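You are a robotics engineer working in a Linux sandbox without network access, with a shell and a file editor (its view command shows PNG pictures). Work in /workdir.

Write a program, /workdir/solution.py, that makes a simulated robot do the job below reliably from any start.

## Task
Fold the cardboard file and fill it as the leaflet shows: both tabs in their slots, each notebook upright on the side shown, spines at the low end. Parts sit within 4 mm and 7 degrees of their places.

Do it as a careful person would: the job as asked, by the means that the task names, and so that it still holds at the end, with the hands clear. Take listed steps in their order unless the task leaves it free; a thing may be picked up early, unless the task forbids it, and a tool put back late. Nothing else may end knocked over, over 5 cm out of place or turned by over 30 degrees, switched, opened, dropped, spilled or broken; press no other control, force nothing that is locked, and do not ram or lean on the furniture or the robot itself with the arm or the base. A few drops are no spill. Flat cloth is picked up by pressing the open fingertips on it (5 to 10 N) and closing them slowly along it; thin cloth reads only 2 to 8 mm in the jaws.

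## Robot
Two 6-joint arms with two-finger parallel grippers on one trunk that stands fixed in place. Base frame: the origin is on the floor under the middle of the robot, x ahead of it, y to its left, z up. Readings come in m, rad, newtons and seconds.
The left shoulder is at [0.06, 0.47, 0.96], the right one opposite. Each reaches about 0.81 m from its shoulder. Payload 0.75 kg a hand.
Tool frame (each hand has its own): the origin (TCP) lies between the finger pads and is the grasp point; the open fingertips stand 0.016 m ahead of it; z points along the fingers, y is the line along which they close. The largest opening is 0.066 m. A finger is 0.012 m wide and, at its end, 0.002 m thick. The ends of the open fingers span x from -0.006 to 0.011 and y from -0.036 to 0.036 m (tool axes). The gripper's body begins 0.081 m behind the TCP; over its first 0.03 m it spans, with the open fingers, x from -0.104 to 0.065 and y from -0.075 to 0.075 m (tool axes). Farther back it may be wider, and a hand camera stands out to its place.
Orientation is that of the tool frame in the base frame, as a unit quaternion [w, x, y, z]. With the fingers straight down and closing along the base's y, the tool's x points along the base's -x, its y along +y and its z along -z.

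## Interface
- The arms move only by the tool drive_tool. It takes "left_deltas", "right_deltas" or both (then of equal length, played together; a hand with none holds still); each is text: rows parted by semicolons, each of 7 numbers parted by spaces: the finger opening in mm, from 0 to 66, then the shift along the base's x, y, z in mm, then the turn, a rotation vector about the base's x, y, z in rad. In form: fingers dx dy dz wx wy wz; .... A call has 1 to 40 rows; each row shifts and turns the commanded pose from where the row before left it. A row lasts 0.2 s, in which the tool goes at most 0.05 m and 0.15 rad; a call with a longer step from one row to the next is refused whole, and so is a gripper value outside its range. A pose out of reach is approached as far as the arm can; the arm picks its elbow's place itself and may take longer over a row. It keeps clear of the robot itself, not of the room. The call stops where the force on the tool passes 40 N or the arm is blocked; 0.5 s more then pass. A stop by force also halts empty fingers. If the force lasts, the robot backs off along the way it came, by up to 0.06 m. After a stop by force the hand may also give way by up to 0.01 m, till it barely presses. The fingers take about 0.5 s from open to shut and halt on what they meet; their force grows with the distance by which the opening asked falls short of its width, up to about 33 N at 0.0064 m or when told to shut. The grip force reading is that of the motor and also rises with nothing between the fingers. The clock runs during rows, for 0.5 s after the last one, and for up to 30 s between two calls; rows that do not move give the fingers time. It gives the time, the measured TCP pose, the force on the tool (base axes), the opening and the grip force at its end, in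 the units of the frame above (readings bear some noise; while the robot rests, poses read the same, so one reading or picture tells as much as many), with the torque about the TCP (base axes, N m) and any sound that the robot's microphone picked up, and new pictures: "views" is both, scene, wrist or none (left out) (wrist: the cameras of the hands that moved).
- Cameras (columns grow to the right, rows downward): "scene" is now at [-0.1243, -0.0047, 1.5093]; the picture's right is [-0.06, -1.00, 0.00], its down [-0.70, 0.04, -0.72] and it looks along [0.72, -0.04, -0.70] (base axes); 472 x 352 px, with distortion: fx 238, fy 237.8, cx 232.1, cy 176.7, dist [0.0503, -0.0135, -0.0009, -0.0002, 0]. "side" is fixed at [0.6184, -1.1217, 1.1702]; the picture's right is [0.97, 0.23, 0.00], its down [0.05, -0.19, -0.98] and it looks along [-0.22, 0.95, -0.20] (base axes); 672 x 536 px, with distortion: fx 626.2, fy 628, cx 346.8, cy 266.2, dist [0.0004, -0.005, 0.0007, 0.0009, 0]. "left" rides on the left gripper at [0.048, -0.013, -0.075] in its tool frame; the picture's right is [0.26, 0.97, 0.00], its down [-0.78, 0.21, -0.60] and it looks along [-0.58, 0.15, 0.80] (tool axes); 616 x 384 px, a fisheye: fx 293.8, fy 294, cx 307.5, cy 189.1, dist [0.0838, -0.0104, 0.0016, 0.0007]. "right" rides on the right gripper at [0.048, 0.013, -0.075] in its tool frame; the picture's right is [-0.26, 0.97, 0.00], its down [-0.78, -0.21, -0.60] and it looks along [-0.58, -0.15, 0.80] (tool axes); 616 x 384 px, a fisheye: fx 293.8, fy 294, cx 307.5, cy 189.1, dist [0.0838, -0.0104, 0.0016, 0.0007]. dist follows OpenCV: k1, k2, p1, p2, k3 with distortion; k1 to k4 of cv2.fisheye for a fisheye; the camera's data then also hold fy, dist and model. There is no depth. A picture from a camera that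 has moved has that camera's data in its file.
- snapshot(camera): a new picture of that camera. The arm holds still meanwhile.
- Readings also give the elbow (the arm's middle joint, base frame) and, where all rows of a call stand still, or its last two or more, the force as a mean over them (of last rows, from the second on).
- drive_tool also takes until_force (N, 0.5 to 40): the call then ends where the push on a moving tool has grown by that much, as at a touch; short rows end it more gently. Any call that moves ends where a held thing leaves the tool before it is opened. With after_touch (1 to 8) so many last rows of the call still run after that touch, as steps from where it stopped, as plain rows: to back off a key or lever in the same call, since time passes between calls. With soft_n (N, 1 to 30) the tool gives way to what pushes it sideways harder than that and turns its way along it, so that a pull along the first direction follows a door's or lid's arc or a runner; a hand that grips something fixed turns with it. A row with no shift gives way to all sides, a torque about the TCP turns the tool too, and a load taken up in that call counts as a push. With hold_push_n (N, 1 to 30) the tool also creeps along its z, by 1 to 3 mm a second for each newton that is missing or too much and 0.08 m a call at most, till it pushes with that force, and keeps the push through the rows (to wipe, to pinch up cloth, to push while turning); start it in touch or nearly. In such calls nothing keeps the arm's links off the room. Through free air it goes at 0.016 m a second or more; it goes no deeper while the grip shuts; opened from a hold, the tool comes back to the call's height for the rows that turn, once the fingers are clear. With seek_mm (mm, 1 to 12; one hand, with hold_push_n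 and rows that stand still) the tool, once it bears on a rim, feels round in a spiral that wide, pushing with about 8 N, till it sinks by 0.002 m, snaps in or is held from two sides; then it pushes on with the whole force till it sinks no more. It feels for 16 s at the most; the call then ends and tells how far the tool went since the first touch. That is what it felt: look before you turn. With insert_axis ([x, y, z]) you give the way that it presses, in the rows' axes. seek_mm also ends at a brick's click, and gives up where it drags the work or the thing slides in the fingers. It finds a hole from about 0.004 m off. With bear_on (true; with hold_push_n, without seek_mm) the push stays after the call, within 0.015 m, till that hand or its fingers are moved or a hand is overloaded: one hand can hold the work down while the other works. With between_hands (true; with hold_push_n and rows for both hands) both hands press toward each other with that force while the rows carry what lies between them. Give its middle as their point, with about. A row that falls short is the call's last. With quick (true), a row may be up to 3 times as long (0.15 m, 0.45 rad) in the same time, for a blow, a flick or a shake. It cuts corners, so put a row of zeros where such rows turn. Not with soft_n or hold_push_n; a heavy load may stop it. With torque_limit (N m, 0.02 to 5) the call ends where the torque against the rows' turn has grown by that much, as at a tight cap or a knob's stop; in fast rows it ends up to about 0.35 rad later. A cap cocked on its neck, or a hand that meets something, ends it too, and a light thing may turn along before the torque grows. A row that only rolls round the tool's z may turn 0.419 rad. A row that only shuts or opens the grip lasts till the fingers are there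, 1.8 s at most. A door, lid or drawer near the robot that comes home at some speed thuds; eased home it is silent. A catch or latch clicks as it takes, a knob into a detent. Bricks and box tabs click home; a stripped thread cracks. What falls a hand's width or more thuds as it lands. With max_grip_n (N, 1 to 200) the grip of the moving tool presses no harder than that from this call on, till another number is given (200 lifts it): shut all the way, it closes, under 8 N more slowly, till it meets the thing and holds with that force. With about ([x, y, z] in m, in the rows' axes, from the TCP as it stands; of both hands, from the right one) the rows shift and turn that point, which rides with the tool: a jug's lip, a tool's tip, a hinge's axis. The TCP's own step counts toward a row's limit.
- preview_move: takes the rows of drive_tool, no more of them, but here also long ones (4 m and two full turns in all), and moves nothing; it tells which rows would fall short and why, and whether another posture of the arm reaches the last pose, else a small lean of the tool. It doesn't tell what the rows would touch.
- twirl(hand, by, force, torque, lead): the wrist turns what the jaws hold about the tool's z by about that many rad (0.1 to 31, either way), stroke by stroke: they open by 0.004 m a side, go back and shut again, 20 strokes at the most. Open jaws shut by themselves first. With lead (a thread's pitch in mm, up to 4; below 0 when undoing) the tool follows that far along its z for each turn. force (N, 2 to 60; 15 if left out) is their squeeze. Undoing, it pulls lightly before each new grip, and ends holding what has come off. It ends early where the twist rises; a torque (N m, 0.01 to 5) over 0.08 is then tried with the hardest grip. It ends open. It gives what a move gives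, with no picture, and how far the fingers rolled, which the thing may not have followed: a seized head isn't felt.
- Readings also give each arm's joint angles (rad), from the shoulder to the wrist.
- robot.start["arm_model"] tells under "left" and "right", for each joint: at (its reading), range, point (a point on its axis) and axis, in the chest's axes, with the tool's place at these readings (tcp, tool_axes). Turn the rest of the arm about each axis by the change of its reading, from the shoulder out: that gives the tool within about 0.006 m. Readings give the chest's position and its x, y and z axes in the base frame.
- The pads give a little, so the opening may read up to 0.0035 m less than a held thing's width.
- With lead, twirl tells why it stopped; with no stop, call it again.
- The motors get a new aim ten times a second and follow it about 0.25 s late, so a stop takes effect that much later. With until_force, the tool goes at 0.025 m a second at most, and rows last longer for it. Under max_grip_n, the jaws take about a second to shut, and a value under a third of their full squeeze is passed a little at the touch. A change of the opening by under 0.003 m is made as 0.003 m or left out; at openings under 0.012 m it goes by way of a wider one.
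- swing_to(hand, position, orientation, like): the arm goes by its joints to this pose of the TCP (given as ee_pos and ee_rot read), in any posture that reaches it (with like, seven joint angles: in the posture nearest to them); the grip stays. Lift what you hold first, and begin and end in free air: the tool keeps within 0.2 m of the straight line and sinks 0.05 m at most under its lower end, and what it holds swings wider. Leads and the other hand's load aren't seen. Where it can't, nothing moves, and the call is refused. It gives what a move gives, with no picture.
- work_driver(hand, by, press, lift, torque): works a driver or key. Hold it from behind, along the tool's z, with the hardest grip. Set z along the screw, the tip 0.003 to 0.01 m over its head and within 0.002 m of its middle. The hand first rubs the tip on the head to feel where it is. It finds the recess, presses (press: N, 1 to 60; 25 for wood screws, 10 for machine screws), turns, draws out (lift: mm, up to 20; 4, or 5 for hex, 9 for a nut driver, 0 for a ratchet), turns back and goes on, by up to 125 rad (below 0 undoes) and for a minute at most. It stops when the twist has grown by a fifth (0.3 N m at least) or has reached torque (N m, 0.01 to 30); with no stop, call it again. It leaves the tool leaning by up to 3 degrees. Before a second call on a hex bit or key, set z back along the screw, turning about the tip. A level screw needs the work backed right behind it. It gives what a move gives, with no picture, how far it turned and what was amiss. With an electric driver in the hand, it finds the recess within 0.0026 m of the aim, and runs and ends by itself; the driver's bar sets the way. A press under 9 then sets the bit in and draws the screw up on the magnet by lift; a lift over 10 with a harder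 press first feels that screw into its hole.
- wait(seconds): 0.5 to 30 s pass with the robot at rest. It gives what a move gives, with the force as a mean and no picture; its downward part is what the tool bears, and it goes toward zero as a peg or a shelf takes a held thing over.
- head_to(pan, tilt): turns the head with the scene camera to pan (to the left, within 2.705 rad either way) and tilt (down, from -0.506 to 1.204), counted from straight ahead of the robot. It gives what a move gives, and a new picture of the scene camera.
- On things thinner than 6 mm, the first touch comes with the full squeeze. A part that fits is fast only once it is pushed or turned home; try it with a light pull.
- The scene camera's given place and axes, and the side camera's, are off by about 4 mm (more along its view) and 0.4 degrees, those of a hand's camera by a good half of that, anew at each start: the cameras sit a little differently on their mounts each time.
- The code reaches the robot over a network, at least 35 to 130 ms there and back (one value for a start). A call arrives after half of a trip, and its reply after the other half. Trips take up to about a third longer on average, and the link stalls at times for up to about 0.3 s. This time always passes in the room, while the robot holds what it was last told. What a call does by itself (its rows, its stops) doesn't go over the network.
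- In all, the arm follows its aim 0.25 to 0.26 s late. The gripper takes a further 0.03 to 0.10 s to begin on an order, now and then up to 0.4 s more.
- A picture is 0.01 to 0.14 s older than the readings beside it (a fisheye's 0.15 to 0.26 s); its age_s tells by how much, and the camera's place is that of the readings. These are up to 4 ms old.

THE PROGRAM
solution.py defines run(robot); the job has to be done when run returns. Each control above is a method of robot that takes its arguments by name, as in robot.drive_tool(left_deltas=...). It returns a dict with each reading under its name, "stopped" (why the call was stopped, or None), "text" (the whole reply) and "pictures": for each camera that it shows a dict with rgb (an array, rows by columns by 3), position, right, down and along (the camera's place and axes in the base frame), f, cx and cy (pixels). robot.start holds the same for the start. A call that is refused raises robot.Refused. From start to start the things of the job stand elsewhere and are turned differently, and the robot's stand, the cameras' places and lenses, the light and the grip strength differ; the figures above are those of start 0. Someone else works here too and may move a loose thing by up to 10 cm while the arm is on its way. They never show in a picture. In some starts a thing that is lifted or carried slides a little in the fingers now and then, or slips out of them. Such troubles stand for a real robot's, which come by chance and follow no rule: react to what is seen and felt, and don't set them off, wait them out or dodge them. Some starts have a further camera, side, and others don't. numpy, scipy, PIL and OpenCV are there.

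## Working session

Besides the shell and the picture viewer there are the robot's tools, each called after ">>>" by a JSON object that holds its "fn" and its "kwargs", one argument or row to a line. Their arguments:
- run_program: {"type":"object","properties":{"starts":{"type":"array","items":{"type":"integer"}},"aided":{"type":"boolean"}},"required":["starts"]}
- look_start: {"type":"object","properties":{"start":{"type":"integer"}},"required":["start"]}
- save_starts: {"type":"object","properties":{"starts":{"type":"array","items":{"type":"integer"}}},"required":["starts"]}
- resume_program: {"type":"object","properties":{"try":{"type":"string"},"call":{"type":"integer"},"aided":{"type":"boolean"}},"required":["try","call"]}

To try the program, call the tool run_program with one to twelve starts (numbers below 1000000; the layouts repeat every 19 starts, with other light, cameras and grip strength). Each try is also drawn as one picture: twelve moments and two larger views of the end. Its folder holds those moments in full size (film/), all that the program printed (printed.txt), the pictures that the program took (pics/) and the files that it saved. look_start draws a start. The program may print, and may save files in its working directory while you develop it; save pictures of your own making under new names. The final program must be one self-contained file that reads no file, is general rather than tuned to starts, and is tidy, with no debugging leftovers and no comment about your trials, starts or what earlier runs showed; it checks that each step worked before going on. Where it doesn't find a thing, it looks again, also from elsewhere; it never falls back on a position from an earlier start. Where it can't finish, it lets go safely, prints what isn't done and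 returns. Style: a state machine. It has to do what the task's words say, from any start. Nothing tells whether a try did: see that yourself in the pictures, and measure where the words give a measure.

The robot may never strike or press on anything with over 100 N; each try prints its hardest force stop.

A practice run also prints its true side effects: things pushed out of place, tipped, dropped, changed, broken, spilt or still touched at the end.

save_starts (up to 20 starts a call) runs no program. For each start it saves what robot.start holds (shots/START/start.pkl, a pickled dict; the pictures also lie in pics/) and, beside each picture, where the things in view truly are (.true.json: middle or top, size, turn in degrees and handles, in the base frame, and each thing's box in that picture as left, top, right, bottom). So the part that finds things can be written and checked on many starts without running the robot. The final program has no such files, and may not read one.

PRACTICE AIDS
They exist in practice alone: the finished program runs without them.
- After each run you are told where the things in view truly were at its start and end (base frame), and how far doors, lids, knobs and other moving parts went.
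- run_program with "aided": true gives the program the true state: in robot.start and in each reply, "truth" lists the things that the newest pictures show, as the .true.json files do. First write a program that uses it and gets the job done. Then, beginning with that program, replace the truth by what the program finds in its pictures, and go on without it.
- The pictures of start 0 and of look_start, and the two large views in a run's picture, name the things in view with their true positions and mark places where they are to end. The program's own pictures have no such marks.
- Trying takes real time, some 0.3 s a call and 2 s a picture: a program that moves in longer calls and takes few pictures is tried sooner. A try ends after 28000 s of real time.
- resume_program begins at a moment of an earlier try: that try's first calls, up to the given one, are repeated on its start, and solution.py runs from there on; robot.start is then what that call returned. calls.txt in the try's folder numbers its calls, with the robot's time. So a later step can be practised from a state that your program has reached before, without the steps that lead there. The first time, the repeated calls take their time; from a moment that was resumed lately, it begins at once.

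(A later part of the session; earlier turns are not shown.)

>>> {"fn": "run_program", "kwargs": {
  "starts": [12,5,9,3],
  "aided": true
}}

```text
start 12: the program ran to its end; ended at 961 s after 516 calls; force stops 0; side effects: none; picture: runs/072_start12/film.png
truly, at the start (base frame, m): cardboard file middle [0.368, 0.283, 0.741], turned -107.0 degrees; orange notebook middle [0.339, -0.138, 0.842], turned 1.0 degrees; green notebook middle [0.34, -0.21, 0.855], turned 1.0 degrees; notebook rack middle [0.339, -0.174, 0.775], turned -89.0 degrees; cardboard file tall outer wall middle [0.321, 0.132, 0.741], turned to -0.0 degrees (shut 90.0, open 0.0); cardboard file first side tall ear middle [0.25, 0.207, 0.741], turned to 0.0 degrees (shut 90.0, open 0.0); cardboard file tall wall top middle [0.302, 0.071, 0.741], turned to -0.0 degrees (shut 90.0, open 0.0); cardboard file tall inner wall middle [0.283, 0.012, 0.741], turned to -0.0 degrees (shut 90.0, open 0.0); cardboard file second side tall ear middle [0.422, 0.154, 0.741], turned to 0.0 degrees (shut 90.0, open 0.0); cardboard file first side middle [0.287, 0.296, 0.741], turned to -0.0 degrees (shut 90.0, open 0.0); cardboard file second side middle [0.443, 0.248, 0.741], turned to -0.0 degrees (shut 90.0, open 0.0); cardboard file first side low ear middle [0.344, 0.403, 0.741], turned to 0.0 degrees (shut 90.0, open 0.0); cardboard file second side low ear middle [0.456, 0.368, 0.741], turned to 0.0 degrees (shut 90.0, open 0.0); cardboard file low outer wall middle [0.406, 0.404, 0.741], turned to 0.0 degrees (shut 90.0, open 0.0); cardboard file low wall top middle [0.416, 0.435, 0.741], turned to -0.0 degrees (shut 90.0, open 0.0)
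truly, at the end (base frame, m): cardboard file middle [0.569, 0.488, 0.769], turned -160.0 degrees; orange notebook middle [0.339, -0.138, 0.842], turned 1.0 degrees; green notebook middle [0.34, -0.21, 0.855], turned 1.0 degrees; cardboard file tall inner wall middle [0.341, 0.405, 0.827], turned to 3.9 degrees (shut 90.0, open 0.0); cardboard file first side tall ear middle [0.443, 0.511, 0.787], turned to 58.0 degrees (shut 90.0, open 0.0); cardboard file low wall top middle [0.644, 0.515, 0.854], turned to 82.5 degrees (shut 90.0, open 0.0); cardboard file first side middle [0.527, 0.544, 0.799], turned to 44.1 degrees (shut 90.0, open 0.0); cardboard file second side tall ear middle [0.488, 0.388, 0.787], turned to 57.5 degrees (shut 90.0, open 0.0); cardboard file second side middle [0.573, 0.417, 0.799], turned to 43.5 degrees (shut 90.0, open 0.0); cardboard file tall wall top middle [0.369, 0.415, 0.772], turned to 44.5 degrees (shut 90.0, open 0.0); cardboard file low inner wall middle [0.645, 0.516, 0.826], turned to 96.6 degrees (shut 90.0, open 0.0); cardboard file first side low ear middle [0.633, 0.556, 0.824], turned to 83.2 degrees (shut 90.0, open 0.0); cardboard file tall outer wall middle [0.426, 0.436, 0.755], turned to 29.8 degrees (shut 90.0, open 0.0); cardboard file low outer wall middle [0.652, 0.518, 0.826], turned to 83.1 degrees (shut 90.0, open 0.0); cardboard file second side low ear middle [0.662, 0.477, 0.824], turned to 83.2 degrees (shut 90.0, open 0.0); blue plug middle [0.482, -0.579, 0.746], turned 0.0 degrees
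truly, parts that move: cardboard file tall outer wall turns from 90 (shut) to 0 (open) degrees: -0 at the start, -1.6 to 88.4 on the way, 29.8 at the end; cardboard file first side tall ear turns from 90 (shut) to 0 (open) degrees: 0 at the start, 0 to 110 on the way, 58 at the end; cardboard file tall wall top turns from 90 (shut) to 0 (open) degrees: -0 at the start, -0.1 to 85.5 on the way, 44.5 at the end; cardboard file tall inner wall turns from 90 (shut) to 0 (open) degrees: -0 at the start, -0.1 to 16.3 on the way, 3.9 at the end; cardboard file second side tall ear turns from 90 (shut) to 0 (open) degrees: 0 at the start, 0 to 109.1 on the way, 57.5 at the end; cardboard file first side turns from 90 (shut) to 0 (open) degrees: -0 at the start, -0 to 95.3 on the way, 44.1 at the end; cardboard file second side turns from 90 (shut) to 0 (open) degrees: -0 at the start, -0 to 95.6 on the way, 43.5 at the end; cardboard file first side low ear turns from 90 (shut) to 0 (open) degrees: 0 at the start, 0 to 136.1 on the way, 83.2 at the end

start 5: the program ran to its end; ended at 793 s after 435 calls; force stops 0; side effects: none; picture: runs/072_start5/film.png
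truly, at the start (base frame, m): cardboard file middle [0.419, 0.108, 0.741], turned -96.0 degrees; orange notebook middle [0.377, -0.295, 0.842], turned -5.0 degrees; green notebook middle [0.371, -0.367, 0.855], turned -5.0 degrees; cardboard file first side middle [0.337, 0.104, 0.741], turned to -0.0 degrees (shut 90.0, open 0.0); cardboard file first side tall ear middle [0.319, 0.01, 0.741], turned to 0.0 degrees (shut 90.0, open 0.0); cardboard file tall outer wall middle [0.403, -0.049, 0.741], turned to 0.0 degrees (shut 90.0, open 0.0); notebook rack middle [0.374, -0.331, 0.775], turned -95.0 degrees; cardboard file second side middle [0.499, 0.088, 0.741], turned to -0.0 degrees (shut 90.0, open 0.0); cardboard file first side low ear middle [0.372, 0.22, 0.741], turned to 0.0 degrees (shut 90.0, open 0.0); cardboard file second side tall ear middle [0.498, -0.008, 0.741], turned to 0.0 degrees (shut 90.0, open 0.0); cardboard file tall wall top middle [0.397, -0.113, 0.741], turned to -0.0 degrees (shut 90.0, open 0.0); cardboard file low outer wall middle [0.432, 0.234, 0.741], turned to 0.0 degrees (shut 90.0, open 0.0); cardboard file tall inner wall middle [0.391, -0.175, 0.741], turned to -0.0 degrees (shut 90.0, open 0.0); cardboard file second side low ear middle [0.488, 0.209, 0.741], turned to 0.0 degrees (shut 90.0, open 0.0); cardboard file low wall top middle [0.435, 0.266, 0.741], turned to -0.0 degrees (shut 90.0, open 0.0); cardboard file low inner wall middle [0.438, 0.297, 0.741], turned to -0.0 degrees (shut 90.0, open 0.0)
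truly, at the end (base frame, m): cardboard file middle [0.425, 0.166, 0.741], turned -119.0 degrees; orange notebook middle [0.377, -0.295, 0.842], turned -5.0 degrees; green notebook middle [0.371, -0.367, 0.855], turned -5.0 degrees; cardboard file low inner wall middle [0.505, 0.311, 0.787], turned to 59.1 degrees (shut 90.0, open 0.0); notebook rack middle [0.374, -0.331, 0.775], turned -95.0 degrees; cardboard file first side low ear middle [0.434, 0.273, 0.769], turned to 72.5 degrees (shut 90.0, open 0.0); cardboard file low wall top middle [0.5, 0.303, 0.758], turned to 2.3 degrees (shut 90.0, open 0.0); cardboard file low outer wall middle [0.485, 0.276, 0.749], turned to 15.7 degrees (shut 90.0, open 0.0); cardboard file second side low ear middle [0.511, 0.23, 0.769], turned to 72.7 degrees (shut 90.0, open 0.0); cardboard file first side middle [0.358, 0.19, 0.774], turned to 40.0 degrees (shut 90.0, open 0.0)
truly, parts that move: cardboard file first side turns from 90 (shut) to 0 (open) degrees: -0 at the start, -0 to 95.4 on the way, 40 at the end; cardboard file first side tall ear turns from 90 (shut) to 0 (open) degrees: 0 at the start, 0 to 110.2 on the way, 57.7 at the end; cardboard file tall outer wall turns from 90 (shut) to 0 (open) degrees: 0 at the start, -2.3 to 89.2 on the way, 34.2 at the end; cardboard file second side turns from 90 (shut) to 0 (open) degrees: -0 at the start, -0 to 95.6 on the way, 39.9 at the end; cardboard file first side low ear turns from 90 (shut) to 0 (open) degrees: 0 at the start, 0 to 135.8 on the way, 72.5 at the end; cardboard file second side tall ear turns from 90 (shut) to 0 (open) degrees: 0 at the start, 0 to 108.8 on the way, 57.1 at the end; cardboard file tall wall top turns from 90 (shut) to 0 (open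) degrees: -0 at the start, -0.1 to 4.3 on the way, 0.4 at the end; cardboard file low outer wall turns from 90 (shut) to 0 (open) degrees: 0 at the start, -0.9 to 95.6 on the way, 15.7 at the end

start 9: the program ran to its end; ended at 704 s after 405 calls; force stops 0; side effects: none; picture: runs/072_start9/film.png
truly, at the start (base frame, m): cardboard file middle [0.349, 0.27, 0.741], turned -73.0 degrees; orange notebook middle [0.61, -0.061, 0.842], turned 23.0 degrees; green notebook middle [0.638, -0.128, 0.855], turned 23.0 degrees; cardboard file second side middle [0.43, 0.283, 0.741], turned to -0.0 degrees (shut 90.0, open 0.0); cardboard file second side tall ear middle [0.466, 0.194, 0.741], turned to 0.0 degrees (shut 90.0, open 0.0); cardboard file first side middle [0.274, 0.235, 0.741], turned to -0.0 degrees (shut 90.0, open 0.0); cardboard file tall outer wall middle [0.395, 0.119, 0.741], turned to 0.0 degrees (shut 90.0, open 0.0); cardboard file first side tall ear middle [0.294, 0.141, 0.741], turned to 0.0 degrees (shut 90.0, open 0.0); cardboard file second side low ear middle [0.373, 0.39, 0.741], turned to 0.0 degrees (shut 90.0, open 0.0); cardboard file low outer wall middle [0.312, 0.391, 0.741], turned to 0.0 degrees (shut 90.0, open 0.0); cardboard file first side low ear middle [0.261, 0.356, 0.741], turned to 0.0 degrees (shut 90.0, open 0.0); cardboard file low wall top middle [0.302, 0.422, 0.741], turned to -0.0 degrees (shut 90.0, open 0.0); cardboard file tall wall top middle [0.414, 0.058, 0.741], turned to -0.0 degrees (shut 90.0, open 0.0); file leaflet middle [0.636, 0.4, 0.873], turned -46.0 degrees; cardboard file low inner wall middle [0.293, 0.452, 0.741], turned to -0.0 degrees (shut 90.0, open 0.0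); cardboard file tall inner wall middle [0.432, -0.002, 0.741], turned to -0.0 degrees (shut 90.0, open 0.0)
truly, at the end (base frame, m): cardboard file middle [0.467, 0.138, 0.741], turned -10.0 degrees; orange notebook middle [0.61, -0.061, 0.842], turned 23.0 degrees; green notebook middle [0.638, -0.128, 0.855], turned 23.0 degrees; file leaflet middle [0.637, 0.401, 0.873], turned -46.0 degrees; cardboard file second side middle [0.49, 0.2, 0.778], turned to 47.1 degrees (shut 90.0, open 0.0); cardboard file second side low ear middle [0.378, 0.195, 0.77], turned to 73.0 degrees (shut 90.0, open 0.0); cardboard file low inner wall middle [0.314, 0.165, 0.814], turned to 3.0 degrees (shut 90.0, open 0.0); blue cloth middle [0.389, 0.743, 0.761], its own corners [[0.342, 0.836, 0.741], [0.367, 0.726, 0.741], [0.441, 0.614, 0.741], [0.426, 0.844, 0.744]], 24% lying open
truly, parts that move: cardboard file second side turns from 90 (shut) to 0 (open) degrees: -0 at the start, -0 to 95.6 on the way, 47.1 at the end; cardboard file second side tall ear turns from 90 (shut) to 0 (open) degrees: 0 at the start, 0 to 108 on the way, 57.8 at the end; cardboard file first side turns from 90 (shut) to 0 (open) degrees: -0 at the start, -0 to 95.6 on the way, 44.1 at the end; cardboard file tall outer wall turns from 90 (shut) to 0 (open) degrees: 0 at the start, -1.9 to 87.1 on the way, 34.3 at the end; cardboard file first side tall ear turns from 90 (shut) to 0 (open) degrees: 0 at the start, 0 to 109.6 on the way, 57.7 at the end; cardboard file second side low ear turns from 90 (shut) to 0 (open) degrees: 0 at the start, 0 to 135.6 on the way, 73 at the end; cardboard file low outer wall turns from 90 (shut) to 0 (open) degrees: 0 at the start, -1.9 to 91.8 on the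 way, 47.3 at the end; cardboard file first side low ear turns from 90 (shut) to 0 (open) degrees: 0 at the start, 0 to 135.8 on the way, 73 at the end

start 3: the program ran to its end; ended at 960 s after 551 calls; force stops 0; side effects: none; picture: runs/072_start3/film.png
truly, at the start (base frame, m): cardboard file middle [0.37, 0.34, 0.741], turned -88.0 degrees; orange notebook middle [0.361, -0.11, 0.842], turned 34.0 degrees; green notebook middle [0.401, -0.169, 0.855], turned 34.0 degrees; notebook rack middle [0.381, -0.14, 0.775], turned -56.0 degrees; cardboard file tall inner wall middle [0.378, 0.055, 0.741], turned to -0.0 degrees (shut 90.0, open 0.0); cardboard file tall wall top middle [0.376, 0.118, 0.741], turned to -0.0 degrees (shut 90.0, open 0.0); cardboard file second side middle [0.452, 0.331, 0.741], turned to -0.0 degrees (shut 90.0, open 0.0); file leaflet middle [0.64, 0.282, 0.873], turned -72.0 degrees; cardboard file second side low ear middle [0.425, 0.449, 0.741], turned to 0.0 degrees (shut 90.0, open 0.0); cardboard file second side tall ear middle [0.463, 0.235, 0.741], turned to 0.0 degrees (shut 90.0, open 0.0); cardboard file first side middle [0.289, 0.326, 0.741], turned to -0.0 degrees (shut 90.0, open 0.0); cardboard file low outer wall middle [0.366, 0.466, 0.741], turned to 0.0 degrees (shut 90.0, open 0.0); cardboard file tall outer wall middle [0.375, 0.182, 0.741], turned to 0.0 degrees (shut 90.0, open 0.0); cardboard file first side low ear middle [0.308, 0.445, 0.741], turned to 0.0 degrees (shut 90.0, open 0.0); cardboard file low wall top middle [0.365, 0.498, 0.741], turned to -0.0 degrees (shut 90.0, open 0.0); cardboard file first side tall ear middle [0.283, 0.23, 0.741], turned to 0.0 degrees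 (shut 90.0, open 0.0)
truly, at the end (base frame, m): cardboard file middle [0.509, 0.309, 0.741], turned -156.0 degrees; orange notebook middle [0.361, -0.11, 0.842], turned 34.0 degrees; green notebook middle [0.401, -0.169, 0.855], turned 34.0 degrees; cardboard file tall inner wall middle [0.383, 0.252, 0.86], turned to 3.8 degrees (shut 90.0, open 0.0); cardboard file first side middle [0.471, 0.365, 0.776], turned to 44.2 degrees (shut 90.0, open 0.0); cardboard file first side tall ear middle [0.39, 0.327, 0.79], turned to 57.8 degrees (shut 90.0, open 0.0); blue plug middle [0.432, -0.529, 0.746], turned 0.0 degrees; cardboard file low wall top middle [0.601, 0.35, 0.8], turned to 83.3 degrees (shut 90.0, open 0.0); cardboard file first side low ear middle [0.579, 0.386, 0.77], turned to 83.3 degrees (shut 90.0, open 0.0); green plug middle [0.53, -0.527, 0.746], turned 0.0 degrees; cardboard file tall wall top middle [0.338, 0.231, 0.821], turned to 98.6 degrees (shut 90.0, open 0.0); cardboard file low inner wall middle [0.595, 0.347, 0.773], turned to 95.9 degrees (shut 90.0, open 0.0); cardboard file low outer wall middle [0.601, 0.35, 0.771], turned to 83.3 degrees (shut 90.0, open 0.0); green plug middle [0.582, -0.535, 0.746], turned 0.0 degrees; cardboard file tall outer wall middle [0.378, 0.249, 0.78], turned to 39.6 degrees (shut 90.0, open 0.0); cardboard file second side middle [0.527, 0.242, 0.776], turned to 43.6 degrees (shut 90.0, open 0.0)
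truly, parts that move: cardboard file tall inner wall turns from 90 (shut) to 0 (open) degrees: -0 at the start, -0 to 15.5 on the way, 3.8 at the end; cardboard file tall wall top turns from 90 (shut) to 0 (open) degrees: -0 at the start, -0 to 157.7 on the way, 98.6 at the end; cardboard file second side turns from 90 (shut) to 0 (open) degrees: -0 at the start, -0 to 95.7 on the way, 43.6 at the end; cardboard file second side low ear turns from 90 (shut) to 0 (open) degrees: 0 at the start, 0 to 117.3 on the way, 83.4 at the end; cardboard file second side tall ear turns from 90 (shut) to 0 (open) degrees: 0 at the start, 0 to 109.1 on the way, 58.4 at the end; cardboard file first side turns from 90 (shut) to 0 (open) degrees: -0 at the start, -0 to 95.1 on the way, 44.2 at the end; cardboard file low outer wall turns from 90 (shut) to 0 (open) degrees: 0 at the start, -0.4 to 94.6 on the way, 83.3 at the end; cardboard file tall outer wall turns from 90 (shut) to 0 (open) degrees: 0 at the start, -1.7 to 87.8 on the way, 39.6 at the end
```

```bash
cd /workdir; dev/o . "fold second side"
```

```text
072_start12
 259 fold 2 side:4(0.28) @422,162,-50 F 48/72/58 S 49/73/57 L 0/0/0 T 0/0/0? 
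 276 raise tall:16(0.25) @423,165,-50 F 46/72/58 S 44/73/58 L 0/0/0 T 34/1/1 
 295 slide l [ 460 300 -120] @458,299,-121 F 46/72/58 S 44/73/58 L 1/-1/0? T 33/1/1 
 313 raise low:8(0.29) @458,298,-120 F 45/73/58 S 44/73/58 L 47/1/1 T 36/1/1 
 332 curl low:0(0.37) @448,284,-121 F 45/73/58 S 44/73/58 L 48/14/2 T 35/1/1 slip
 351 curl low:1(0.66) @438,269,-120 F 45/67/58 S 44/70/57 L 47/15/2 T 34/1/1 slip
 368 curl low:2(0.67) @433,259,-120 F 44/72/58 S 44/72/57 L 49/83/2 T 33/1/1 
 392 latch low:0(0.55) @422,242,-121 F 44/83/58 S 44/83/57 L 83/82/97 T 33/1/1 slip slip slip slip slip click
 409 slide l [ 500 440 -140] @500,441,-140 F 44/83/58 S 44/83/57 L 83/82/97 T 33/1/1 
 426 curl tall:0(0.33) @592,534,-141 F 44/83/58 S 44/83/58 L 83/82/97 T 29/41/3 
 441 slide l [ 440 460 -160] @438,457,-160 F 44/83/58 S 44/83/58 L 83/82/97 T 29/41/3 
 460 curl tall:1(0.32) @558,507,-157 F 44/83/58 S 44/83/58 L 83/82/97 T 27/45/4 
 476 slide l [ 440 440 -160] @442,440,-160 F 44/83/58 S 44/83/58 L 83/82/97 T 27/45/4 
 495 raise tall:8(0.35) @442,442,-160 F 44/83/58 S 44/83/58 L 83/82/97 T 38/43/4 
 515 curl tall:2(0.27) @570,488,-160 F 44/83/58 S 44/83/58 L 83/82/97 T 30/44/4 TILT 17 
END (look) sim 961 real 1321
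072_start3
 50 begin @370,340,-88 F 0/0/0 S 0/0/0 L 0/0/0 T 0/0?/0? REFUSED swing_to it found no way there; nothing moved
 298 fold 2 side:7(0.24) @322,378,-100 F 48/73/58 S 49/62/58 L 0/0/0 T 0/0/0 
 317 slide l [440 220 -60] @443,220,-59 F 48/73/58 S 49/62/58 L 0/0/0 T 0/0/0 
 336 slide l [440 220 -60] @439,220,-60 F 48/73/58 S 49/62/58 L 1/0/-1 T 0/0/0? 
 353 raise tall:16(0.34) @442,222,-60 F 46/73/58 S 44/62/58 L 1/0/-1 T 34/1/1 
 372 slide l [420 300 -70] @420,300,-70 F 46/73/58 S 44/62/58 L 0/0/0 T 34/1/1 
 392 raise low:16(0.38) @423,296,-71 F 46/73/58 S 44/62/58 L 48/1/1 T 36/1/1 REFUSED swing_to it found no way there; nothing moved
 410 curl low:0(0.62) @425,293,-71 F 46/73/58 S 44/63/58 L 50/80/3 T 35/1/1 
 435 latch low:0(0.57) @429,273,-71 F 45/83/58 S 44/83/58 L 83/83/96 T 34/1/1 slip slip slip slip slip click
 450 slide l [ 420 260 -160] @425,261,-160 F 45/83/58 S 44/83/58 L 83/83/96 T 34/1/1 
 468 curl tall:0(0.28) @440,264,-161 F 45/83/58 S 44/83/58 L 83/83/96 T 42/86/3 
 496 latch tall:0(0.33) @447,281,-168 F 45/84/58 S 44/84/58 L 83/83/96 T 43/98/4 
 523 latch tall:1(0.58) @481,278,-155 F 44/83/58 S 44/83/58 L 83/83/96 T 40/97/4 
 550 latch tall:0(0.75) @509,309,-156 F 44/83/58 S 44/83/58 L 83/83/96 T 40/99/4 
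END (look) sim 960 real 1311
072_start5
 277 fold 2 side:7(0.36) @503,447,-146 F 48/72/58 S 50/72/57 L 0/0/0 T 0/0/0 slip
 295 raise tall:8(0.34) @505,449,-145 F 46/72/58 S 44/72/57 L 0/0/0 T 35/1/1 
 313 raise low:16(0.28) @505,446,-146 F 46/72/58 S 44/73/57 L 48/1/1 T 38/1/1 
 329 slide l [ 460 420 -110] @462,421,-110 F 45/72/58 S 44/73/57 L 47/1/1 T 37/1/1 
 348 curl low:0(0.39) @437,349,-108 F 38/57/58 S 38/62/57 L 17/4/56 T 32/0/1 slip
 364 slide l [ 500 320 -120] @501,319,-120 F 39/57/58 S 39/62/57 L 17/4/56 T 32/0/1 
 382 raise low:2(0.28) @501,319,-120 F 39/72/58 S 40/73/57 L 48/4/56 T 37/0/1 
 399 curl low:1(0.63) @465,245,-119 F 39/72/58 S 40/73/57 L 15/2/59 T 32/0/0 
 417 raise low:8(0.29) @466,245,-119 F 40/72/58 S 40/73/57 L 47/4/59 T 37/0/0 
 434 curl low:2(0.54) @425,166,-119 F 40/72/58 S 40/73/57 L 16/2/59 T 34/0/0 
END (look) sim 793 real 1057
072_start9
 312 fold 2 side:4(0.26) @461,139,-12 F 48/72/58 S 50/72/58 L 0/0/0 T 0/0/0 slip
 330 raise tall:17(0.34) @458,138,-12 F 44/72/58 S 49/72/58 L 0/0/0 T 35/1/1 
 348 raise low:15(0.29) @459,137,-12 F 44/73/58 S 48/73/58 L 46/1/1 T 36/1/1 
 367 curl low:0(0.31) @462,136,-12 F 44/73/58 S 48/73/58 L 47/1/1 T 35/1/1 slip
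 385 curl low:2(0.39) @465,136,-11 F 44/73/58 S 47/73/58 L 47/5/3 T 34/1/1 slip
 404 curl low:2(0.31) @467,138,-10 F 44/73/58 S 47/73/58 L 47/8/3 T 34/1/1 slip
END (look) sim 704 real 885
```

```bash
cd /workdir; ls; wc -l src/*.py dev/spy.py; ls runs | tail -20
```

```text
dev
pics
runs
shots
solution.py
src
start0
  124 src/10_base.py
   66 src/20_kin.py
  159 src/30_card.py
  101 src/40_view.py
   94 src/50_room.py
  169 src/55_arm.py
  117 src/57_cal.py
  337 src/60_moves.py
   40 src/65_books.py
   95 src/70_plan.py
  176 src/80_job.py
  127 dev/spy.py
 1605 total
065_start5
066_start5
067_start5
068_start0
068_start15
068_start16
068_start2
068_start5
068_start9
069_start12
069_start17
070_start12
070_start17
070_start5
070_start9
071_start17
072_start12
072_start3
072_start5
072_start9
```

```bash
cd /workdir; cat src/10_base.py src/20_kin.py src/30_card.py
```

```text
"""Fold the cardboard file and stand both notebooks in it, as the leaflet shows.

Lengths are in mm, joint angles in rad, the angles of the card in degrees.
"""
import re
from collections import Counter, namedtuple
from copy import copy
from functools import partial

import cv2
import numpy as np
from scipy.ndimage import gaussian_filter, map_coordinates
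from scipy.spatial.transform import Rotation

TABLE = 740.0
X, Y, Z = np.eye(3)
HERE = np.eye(4)


class Trouble(Exception):
    """A step could not be done or did not work."""


# ---------------------------------------------------------------- geometry

def unit(v):
    v = np.asarray(v, float)
    return v / np.maximum(np.linalg.norm(v, axis=-1, keepdims=True), 1e-12)


def cs(degrees):
    return np.array([np.cos(np.radians(degrees)), np.sin(np.radians(degrees))])


def rotation(vector):
    vector = np.asarray(vector, float)
    return Rotation.from_rotvec(vector.reshape(-1, 3)).as_matrix().reshape(*vector.shape, 3)


def turn_between(a, b):
    return Rotation.from_matrix(b[:3, :3] @ a[:3, :3].T).as_rotvec()


def pose(axes=np.eye(3), origin=(0, 0, 0)):
    axes, origin = np.asarray(axes, float), np.asarray(origin, float)
    out = np.zeros(np.broadcast_shapes(axes.shape[:-2], origin.shape[:-1]) + (4, 4))
    out[..., :3, :3], out[..., :3, 3], out[..., 3, 3] = axes, origin, 1
    return out


def shift(x=0.0, y=0.0, z=0.0):
    return pose(origin=(x, y, z))


def inverse(frame):
    return np.linalg.inv(frame)


def carry(frame, points):
    """Points (n, 3) or one point of a frame, or of many frames, in the parent's axes."""
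    points = np.asarray(points, float)
    if points.ndim == 1:
        return frame[..., :3, :3] @ points + frame[..., :3, 3]
    return points @ np.swapaxes(frame[..., :3, :3], -1, -2) + frame[..., None, :3, 3]


def hinge(point, axis, degrees):
    axes = rotation(np.multiply.outer(np.radians(degrees), np.asarray(axis, float)))
    return pose(axes, point - axes @ np.asarray(point, float))


def twist(v):
    return pose(rotation(v[3:]), v[:3])


def untwist(frame):
    return np.r_[frame[:3, 3], turn_between(HERE, frame)]


def on_table(spot):
    """The frame of a thing that stands at x, y and is turned by so many degrees."""
    spot = np.asarray(spot, float)
    origin = np.stack([spot[..., 0], spot[..., 1], spot[..., 0] * 0 + TABLE], -1)
    return pose(rotation(np.multiply.outer(np.radians(spot[..., 2]), Z)), origin)


def spot_of(frame):
    return np.stack([frame[..., 0, 3], frame[..., 1, 3], np.degrees(np.arctan2(frame[..., 1, 0], frame[..., 0, 0]))], -1)


def spot_way(start, goals):
    way = goals - start
    way[..., 2] = (way[..., 2] + 180) % 360 - 180
    return way


def spot_distance(start, goals):
    return np.linalg.norm(spot_way(start, goals) * (1, 1, 2), axis=-1)


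def grid(*ranges):
    return np.stack(np.meshgrid(*ranges, indexing='ij'), -1).reshape(-1, len(ranges))


def blend(a, b, t):
    axes = rotation(np.multiply.outer(t, turn_between(a, b))) @ a[:3, :3]
    return pose(axes, a[:3, 3] + np.multiply.outer(t, b[:3, 3] - a[:3, 3]))


def fill_in(start, goals, step, angle):
    """The poses after start, through the goals, at most a step and an angle apart."""
    path = []
    for goal in goals:
        far = np.linalg.norm(goal[:3, 3] - start[:3, 3]) / step
        n = max(1, int(np.ceil(max(far, np.linalg.norm(turn_between(start, goal)) / angle))))
        path.extend(blend(start, goal, np.arange(1, n + 1) / n))
        start = goal
    return path


def box_distance(points, frame, half):
    out = abs((points - frame[:3, 3]) @ frame[:3, :3]) - half
    return np.linalg.norm(np.maximum(out, 0), axis=-1) + np.minimum(out.max(-1), 0)


# -------------------------------------------------------------- kinematics

SHOULDER = {'left': np.array([60., 470, 960]), 'right': np.array([60., -470, 960])}
SENSE = {'left': np.array([-1., 1, 1, -1, 1, -1]), 'right': np.ones(6)}
LOWEST = np.array([-3.05, -1.815, 0.035, -3.05, -1.83, -3.05])
HIGHEST = np.array([3.05, 1.22, 3.106, 3.05, 2.199, 3.05])
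UPPER_ARM, KINK, FOREARM, HAND = np.hypot(300, 60), np.arctan2(60, 300), 300.0, 199.7


def chain(side, joints):
    """The tool's pose, and each joint's axis and a point on it."""
    q = joints * SENSE[side]
    turns = rotation(q[:, None] * [Z, Y, Y, Z, Y, Z])
    r = [turns[0]]
    for turn in turns[1:]:
        r.append(r[-1] @ turn)
    elbow = SHOULDER[side] + r[1] @ [60, 0, 300]
    wrist = elbow + FOREARM * r[2][:, 2]
    axes = np.array([Z, r[0][:, 1], r[0][:, 1], r[2][:, 2], r[3][:, 1], r[4][:, 2]])
    points = np.array([SHOULDER[side], SHOULDER[side], elbow, wrist, wrist, wrist])
    return pose(r[5], wrist + HAND * r[5][:, 2]), axes * SENSE[side][:, None], points


def forward(side, joints):
    return chain(side, joints)[0]


def jacobian(side, joints):
    tool, axes, points = chain(side, joints)
    return np.cross(axes, tool[:3, 3] - points).T


def weight_torque(side, joints):
    """What the arm's own weight asks of each joint, in N m."""
    tool, axes, points = chain(side, joints)
    masses = ((2, 0.6 * points[2] + 0.4 * points[1], 0.8), (3, (points[3] + points[2]) / 2, 0.75),
              (6, carry(tool, (-15, 0, -130)), 0.9))
    torque = np.zeros(6)
    for n, at, kg in masses:
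        torque[:n] += (axes[:n] * np.cross(at - points[:n], -9.81e-3 * kg * Z)).sum(1)
    return torque


def bend(reach, height):
    """Shoulder and elbow angles that put the wrist so far from the shoulder."""
    cosine = (reach ** 2 + height ** 2 - UPPER_ARM ** 2 - FOREARM ** 2) / (2 * UPPER_ARM * FOREARM)
    elbow = np.arccos(np.clip(cosine, -1, 1))
    lean = np.arctan2(reach, height) - np.arctan2(FOREARM * np.sin(elbow), UPPER_ARM + FOREARM * np.cos(elbow))
    return lean - KINK, elbow + KINK


def solve(side, tools):
    """Joint angles for tool poses, for both postures of the wrist: (2, ..., 6)."""
    axes = tools[..., :3, :3]
    wrist = tools[..., :3, 3] - HAND * axes[..., 2] - SHOULDER[side]
    pan = np.arctan2(wrist[..., 1], wrist[..., 0])
    lean, elbow = bend(np.hypot(wrist[..., 0], wrist[..., 1]), wrist[..., 2])
    c1, s1, c, s = np.cos(pan), np.sin(pan), np.cos(lean + elbow), np.sin(lean + elbow)
    rows = [[c1 * c, s1 * c, -s], [-s1, c1, 0 * s], [c1 * s, s1 * s, c]]
    w = np.stack([np.stack(row, -1) for row in rows], -2) @ axes
    pitch = np.arccos(np.clip(w[..., 2, 2], -1, 1))
    return SENSE[side] * np.stack([np.stack(
        [pan, lean, elbow, np.arctan2(k * w[..., 1, 2], k * w[..., 0, 2]), k * pitch,
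         np.arctan2(k * w[..., 2, 1], -k * w[..., 2, 0])], -1) for k in (1, -1)])


# ---------------------------------------------------------------- the file
# Its frame: the origin under the middle of the floor, x to the tall end, y to the second side.
# Its state: x, y and turn on the table, then the angle of each crease.

FIRST, SECOND, LOW, TALL = -1, 1, -1, 1
CARD = 3.0
Panel = namedtuple('Panel', 'parent point axis outline')
WALL_X = {TALL: (97.2, 218.1, 225.0, 343.8), LOW: (97.2, 155.4, 162.2, 218.3)}
EAR_X, EAR_TIP, SIDE_Y = 94.0, 121.5, 31.5


def band(x0, x1, w0, w1):
    return np.array([(x0, -w0), (x1, -w1), (x1, w1), (x0, w0)])


def side_top(x):
    return min(152.7, 89.3 + (x + EAR_X) * 63.4 / 152.5)


def cut_blank():
    panels = {'floor': Panel(None, None, None, band(-97.2, 97.2, SIDE_Y, SIDE_Y))}
    for s in (FIRST, SECOND):
        outline = [(-EAR_X, SIDE_Y), (-EAR_X, 89.3), (58.5, 152.7), (EAR_X, 152.7), (EAR_X, SIDE_Y)]
        panels['side', s] = Panel('floor', (0, s * SIDE_Y, CARD / 2), s * X, np.array(outline) * (1, s))
        for e, root, tip in ((LOW, 87.5, 75.5), (TALL, 149.5, 138.7)):
            outline = [(EAR_X, 35), (EAR_X, root), (EAR_TIP, tip), (EAR_TIP, 39), (EAR_TIP - 4, 35)]
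            panels['ear', s, e] = Panel(('side', s), (e * EAR_X, 0, CARD / 2), -e * Y, np.array(outline) * (e, s))
    for e, x in WALL_X.items():
        parent = 'floor'
        for i, (part, w0, w1) in enumerate((('outer', 33, 33), ('top', 28.7, 28.7), ('inner', 28.8, 25.6))):
            panels[part, e] = Panel(parent, (e * x[i], 0, CARD / 2), -e * Y, band(e * x[i], e * x[i + 1], w0, w1))
            parent = part, e
    return panels


PANELS = cut_blank()
NUMBER = {name: i for i, name in enumerate(PANELS)}
SLOT = {name: i + 2 for name, i in NUMBER.items() if i}


def lineage(name):
    return [] if name == 'floor' else lineage(PANELS[name].parent) + [name]


def altered(state, changes):
    state = np.array(state, float)
    for name, angle in changes.items():
        state[SLOT[name]] = angle
    return state


def panel_frame(name, state):
    """Takes a point of the flat blank to where this panel has it, in the file's frame."""
    frame = HERE
    for link in lineage(name):
        frame = frame @ hinge(PANELS[link].point, PANELS[link].axis, state[..., SLOT[link]])
    return frame


def panel_frames(state):
    """The frames of all panels in the base frame: (..., panels, 4, 4)."""
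    frames = {'floor': on_table(state[..., :3])}
    for name, slot in SLOT.items():
        panel = PANELS[name]
        frames[name] = frames[panel.parent] @ hinge(panel.point, panel.axis, state[..., slot])
    return np.stack(list(frames.values()), -3)


def edges_of(outline):
    """Start, direction, outward normal and length of each edge of a convex outline."""
    for a, b in zip(outline, np.roll(outline, -1, 0)):
        along = unit(b - a)
        out = np.array([along[1], -along[0]])
        yield a, along, out * np.sign(out @ (a - outline.mean(0))), np.linalg.norm(b - a)


def model_blank(spacing=4.0):
    """Points along all edges with their outward normals and panels, and the faces of each panel."""
    points, normals, owners, faces = [], [], [], []
    for i, panel in enumerate(PANELS.values()):
        planes = [(0, 0, -1, 0), (0, 0, 1, -CARD)]
        for a, along, out, length in edges_of(panel.outline):
            planes.append((*out, 0, -out @ a))
            n = int((length - 3) / spacing)
            for t in (np.arange(n) - (n - 1) / 2) * spacing + length / 2:
                points.append((*(a + t * along), CARD / 2))
                normals.append((*out, 0))
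                owners.append(i)
        faces.append((planes + planes[2:])[:7])
    return np.array(points), np.array(normals), np.array(owners), np.array(faces, float)


EDGE_POINTS, EDGE_NORMALS, EDGE_PANEL, FACES = model_blank()
MOVED_BY = np.array([[link in lineage(name) for link in SLOT] for name in PANELS])
HINGE_POINTS = np.array([PANELS[name].point for name in SLOT])
HINGE_AXES = np.array([PANELS[name].axis for name in SLOT])


def each(frames, points, w=1):
    """Row by row, points (w=1) or directions (w=0) carried by their own frames."""
    return (frames[..., :3, :3] @ points[..., None])[..., 0] + w * frames[..., :3, 3]


def shape_of(state):
    """Points all over the file, in its own frame."""
    return each(panel_frames(np.r_[0, 0, 0, state[3:]])[EDGE_PANEL], EDGE_POINTS)[::7] - TABLE * Z


def card_distance(state, points):
    """How far points of the base frame are from each panel: (..., panels)."""
    planes = FACES @ inverse(panel_frames(state))
    out = np.maximum(np.tensordot(points, planes[..., :3], (-1, -1)) + planes[..., 3], 0)
    return np.hypot(out[..., :2].max(-1), out[..., 2:].max(-1))


def cast(frames, eye, rays):
    """The first panel that each unit ray meets (-1 for none), and how far away."""
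    planes = (FACES @ inverse(frames)).reshape(-1, 4)
    slope = (planes[:, :3] @ rays.T).reshape(len(PANELS), 7, -1)
    t = -(planes @ np.append(eye, 1)).reshape(-1, 7, 1) / np.where(slope == 0, 1e-9, slope)
    enter, leave = np.where(slope < 0, t, 0).max(1), np.where(slope >= 0, t, np.inf).min(1)
    depth = np.where(enter < leave, enter, np.inf)
    return np.where(np.isfinite(depth.min(0)), depth.argmin(0), -1), depth.min(0)


Contour = namedtuple('Contour', 'points across panel outer')


def contour(state, eye):
    """The edges of the card that show from a point; outer ones have no card behind them."""
    frames = panel_frames(state)
    own = frames[EDGE_PANEL]
    points, out, face = each(own, EDGE_POINTS), each(own, EDGE_NORMALS, 0), own[:, :3, 2]
    across = unit(np.cross(np.cross(face, out), points - eye))
    across *= np.sign((across * out).sum(1))[:, None]
    points = points + CARD / 2 * np.sign((across * face).sum(1))[:, None] * face
    far = np.linalg.norm(points - eye, axis=1)
    _, depth = cast(frames, eye, unit(points - 0.3 * across - eye))
    behind, depth_behind = cast(frames, eye, unit(points + 3.5 * across - eye))
    folded = abs((frames[behind, :3, 2] * face).sum(1)) < 0.87
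    inner = (behind != EDGE_PANEL) & (folded | (depth_behind > far + 15)) & (depth_behind > far - 4)
    seen = (depth > far - 5) & ((behind < 0) | inner)
    return Contour(points[seen], across[seen], EDGE_PANEL[seen], behind[seen] < 0)


def state_slopes(state, edge):
    """How far each edge point moves across itself for a unit change of each figure of the state."""
    frames = panel_frames(state)
    pivots = np.vstack([frames[0, :3, 3], each(frames[1:], HINGE_POINTS)])
    axes = np.vstack([Z, each(frames[1:], HINGE_AXES, 0)])
    slopes = np.radians(turning(edge, axes, pivots))
    slopes[:, 1:] *= MOVED_BY[edge.panel]
    return np.hstack([edge.across[:, :2], slopes])


def turning(edge, axes, pivots):
    return (np.cross(axes, edge.points[:, None] - pivots) * edge.across[:, None]).sum(-1)
```

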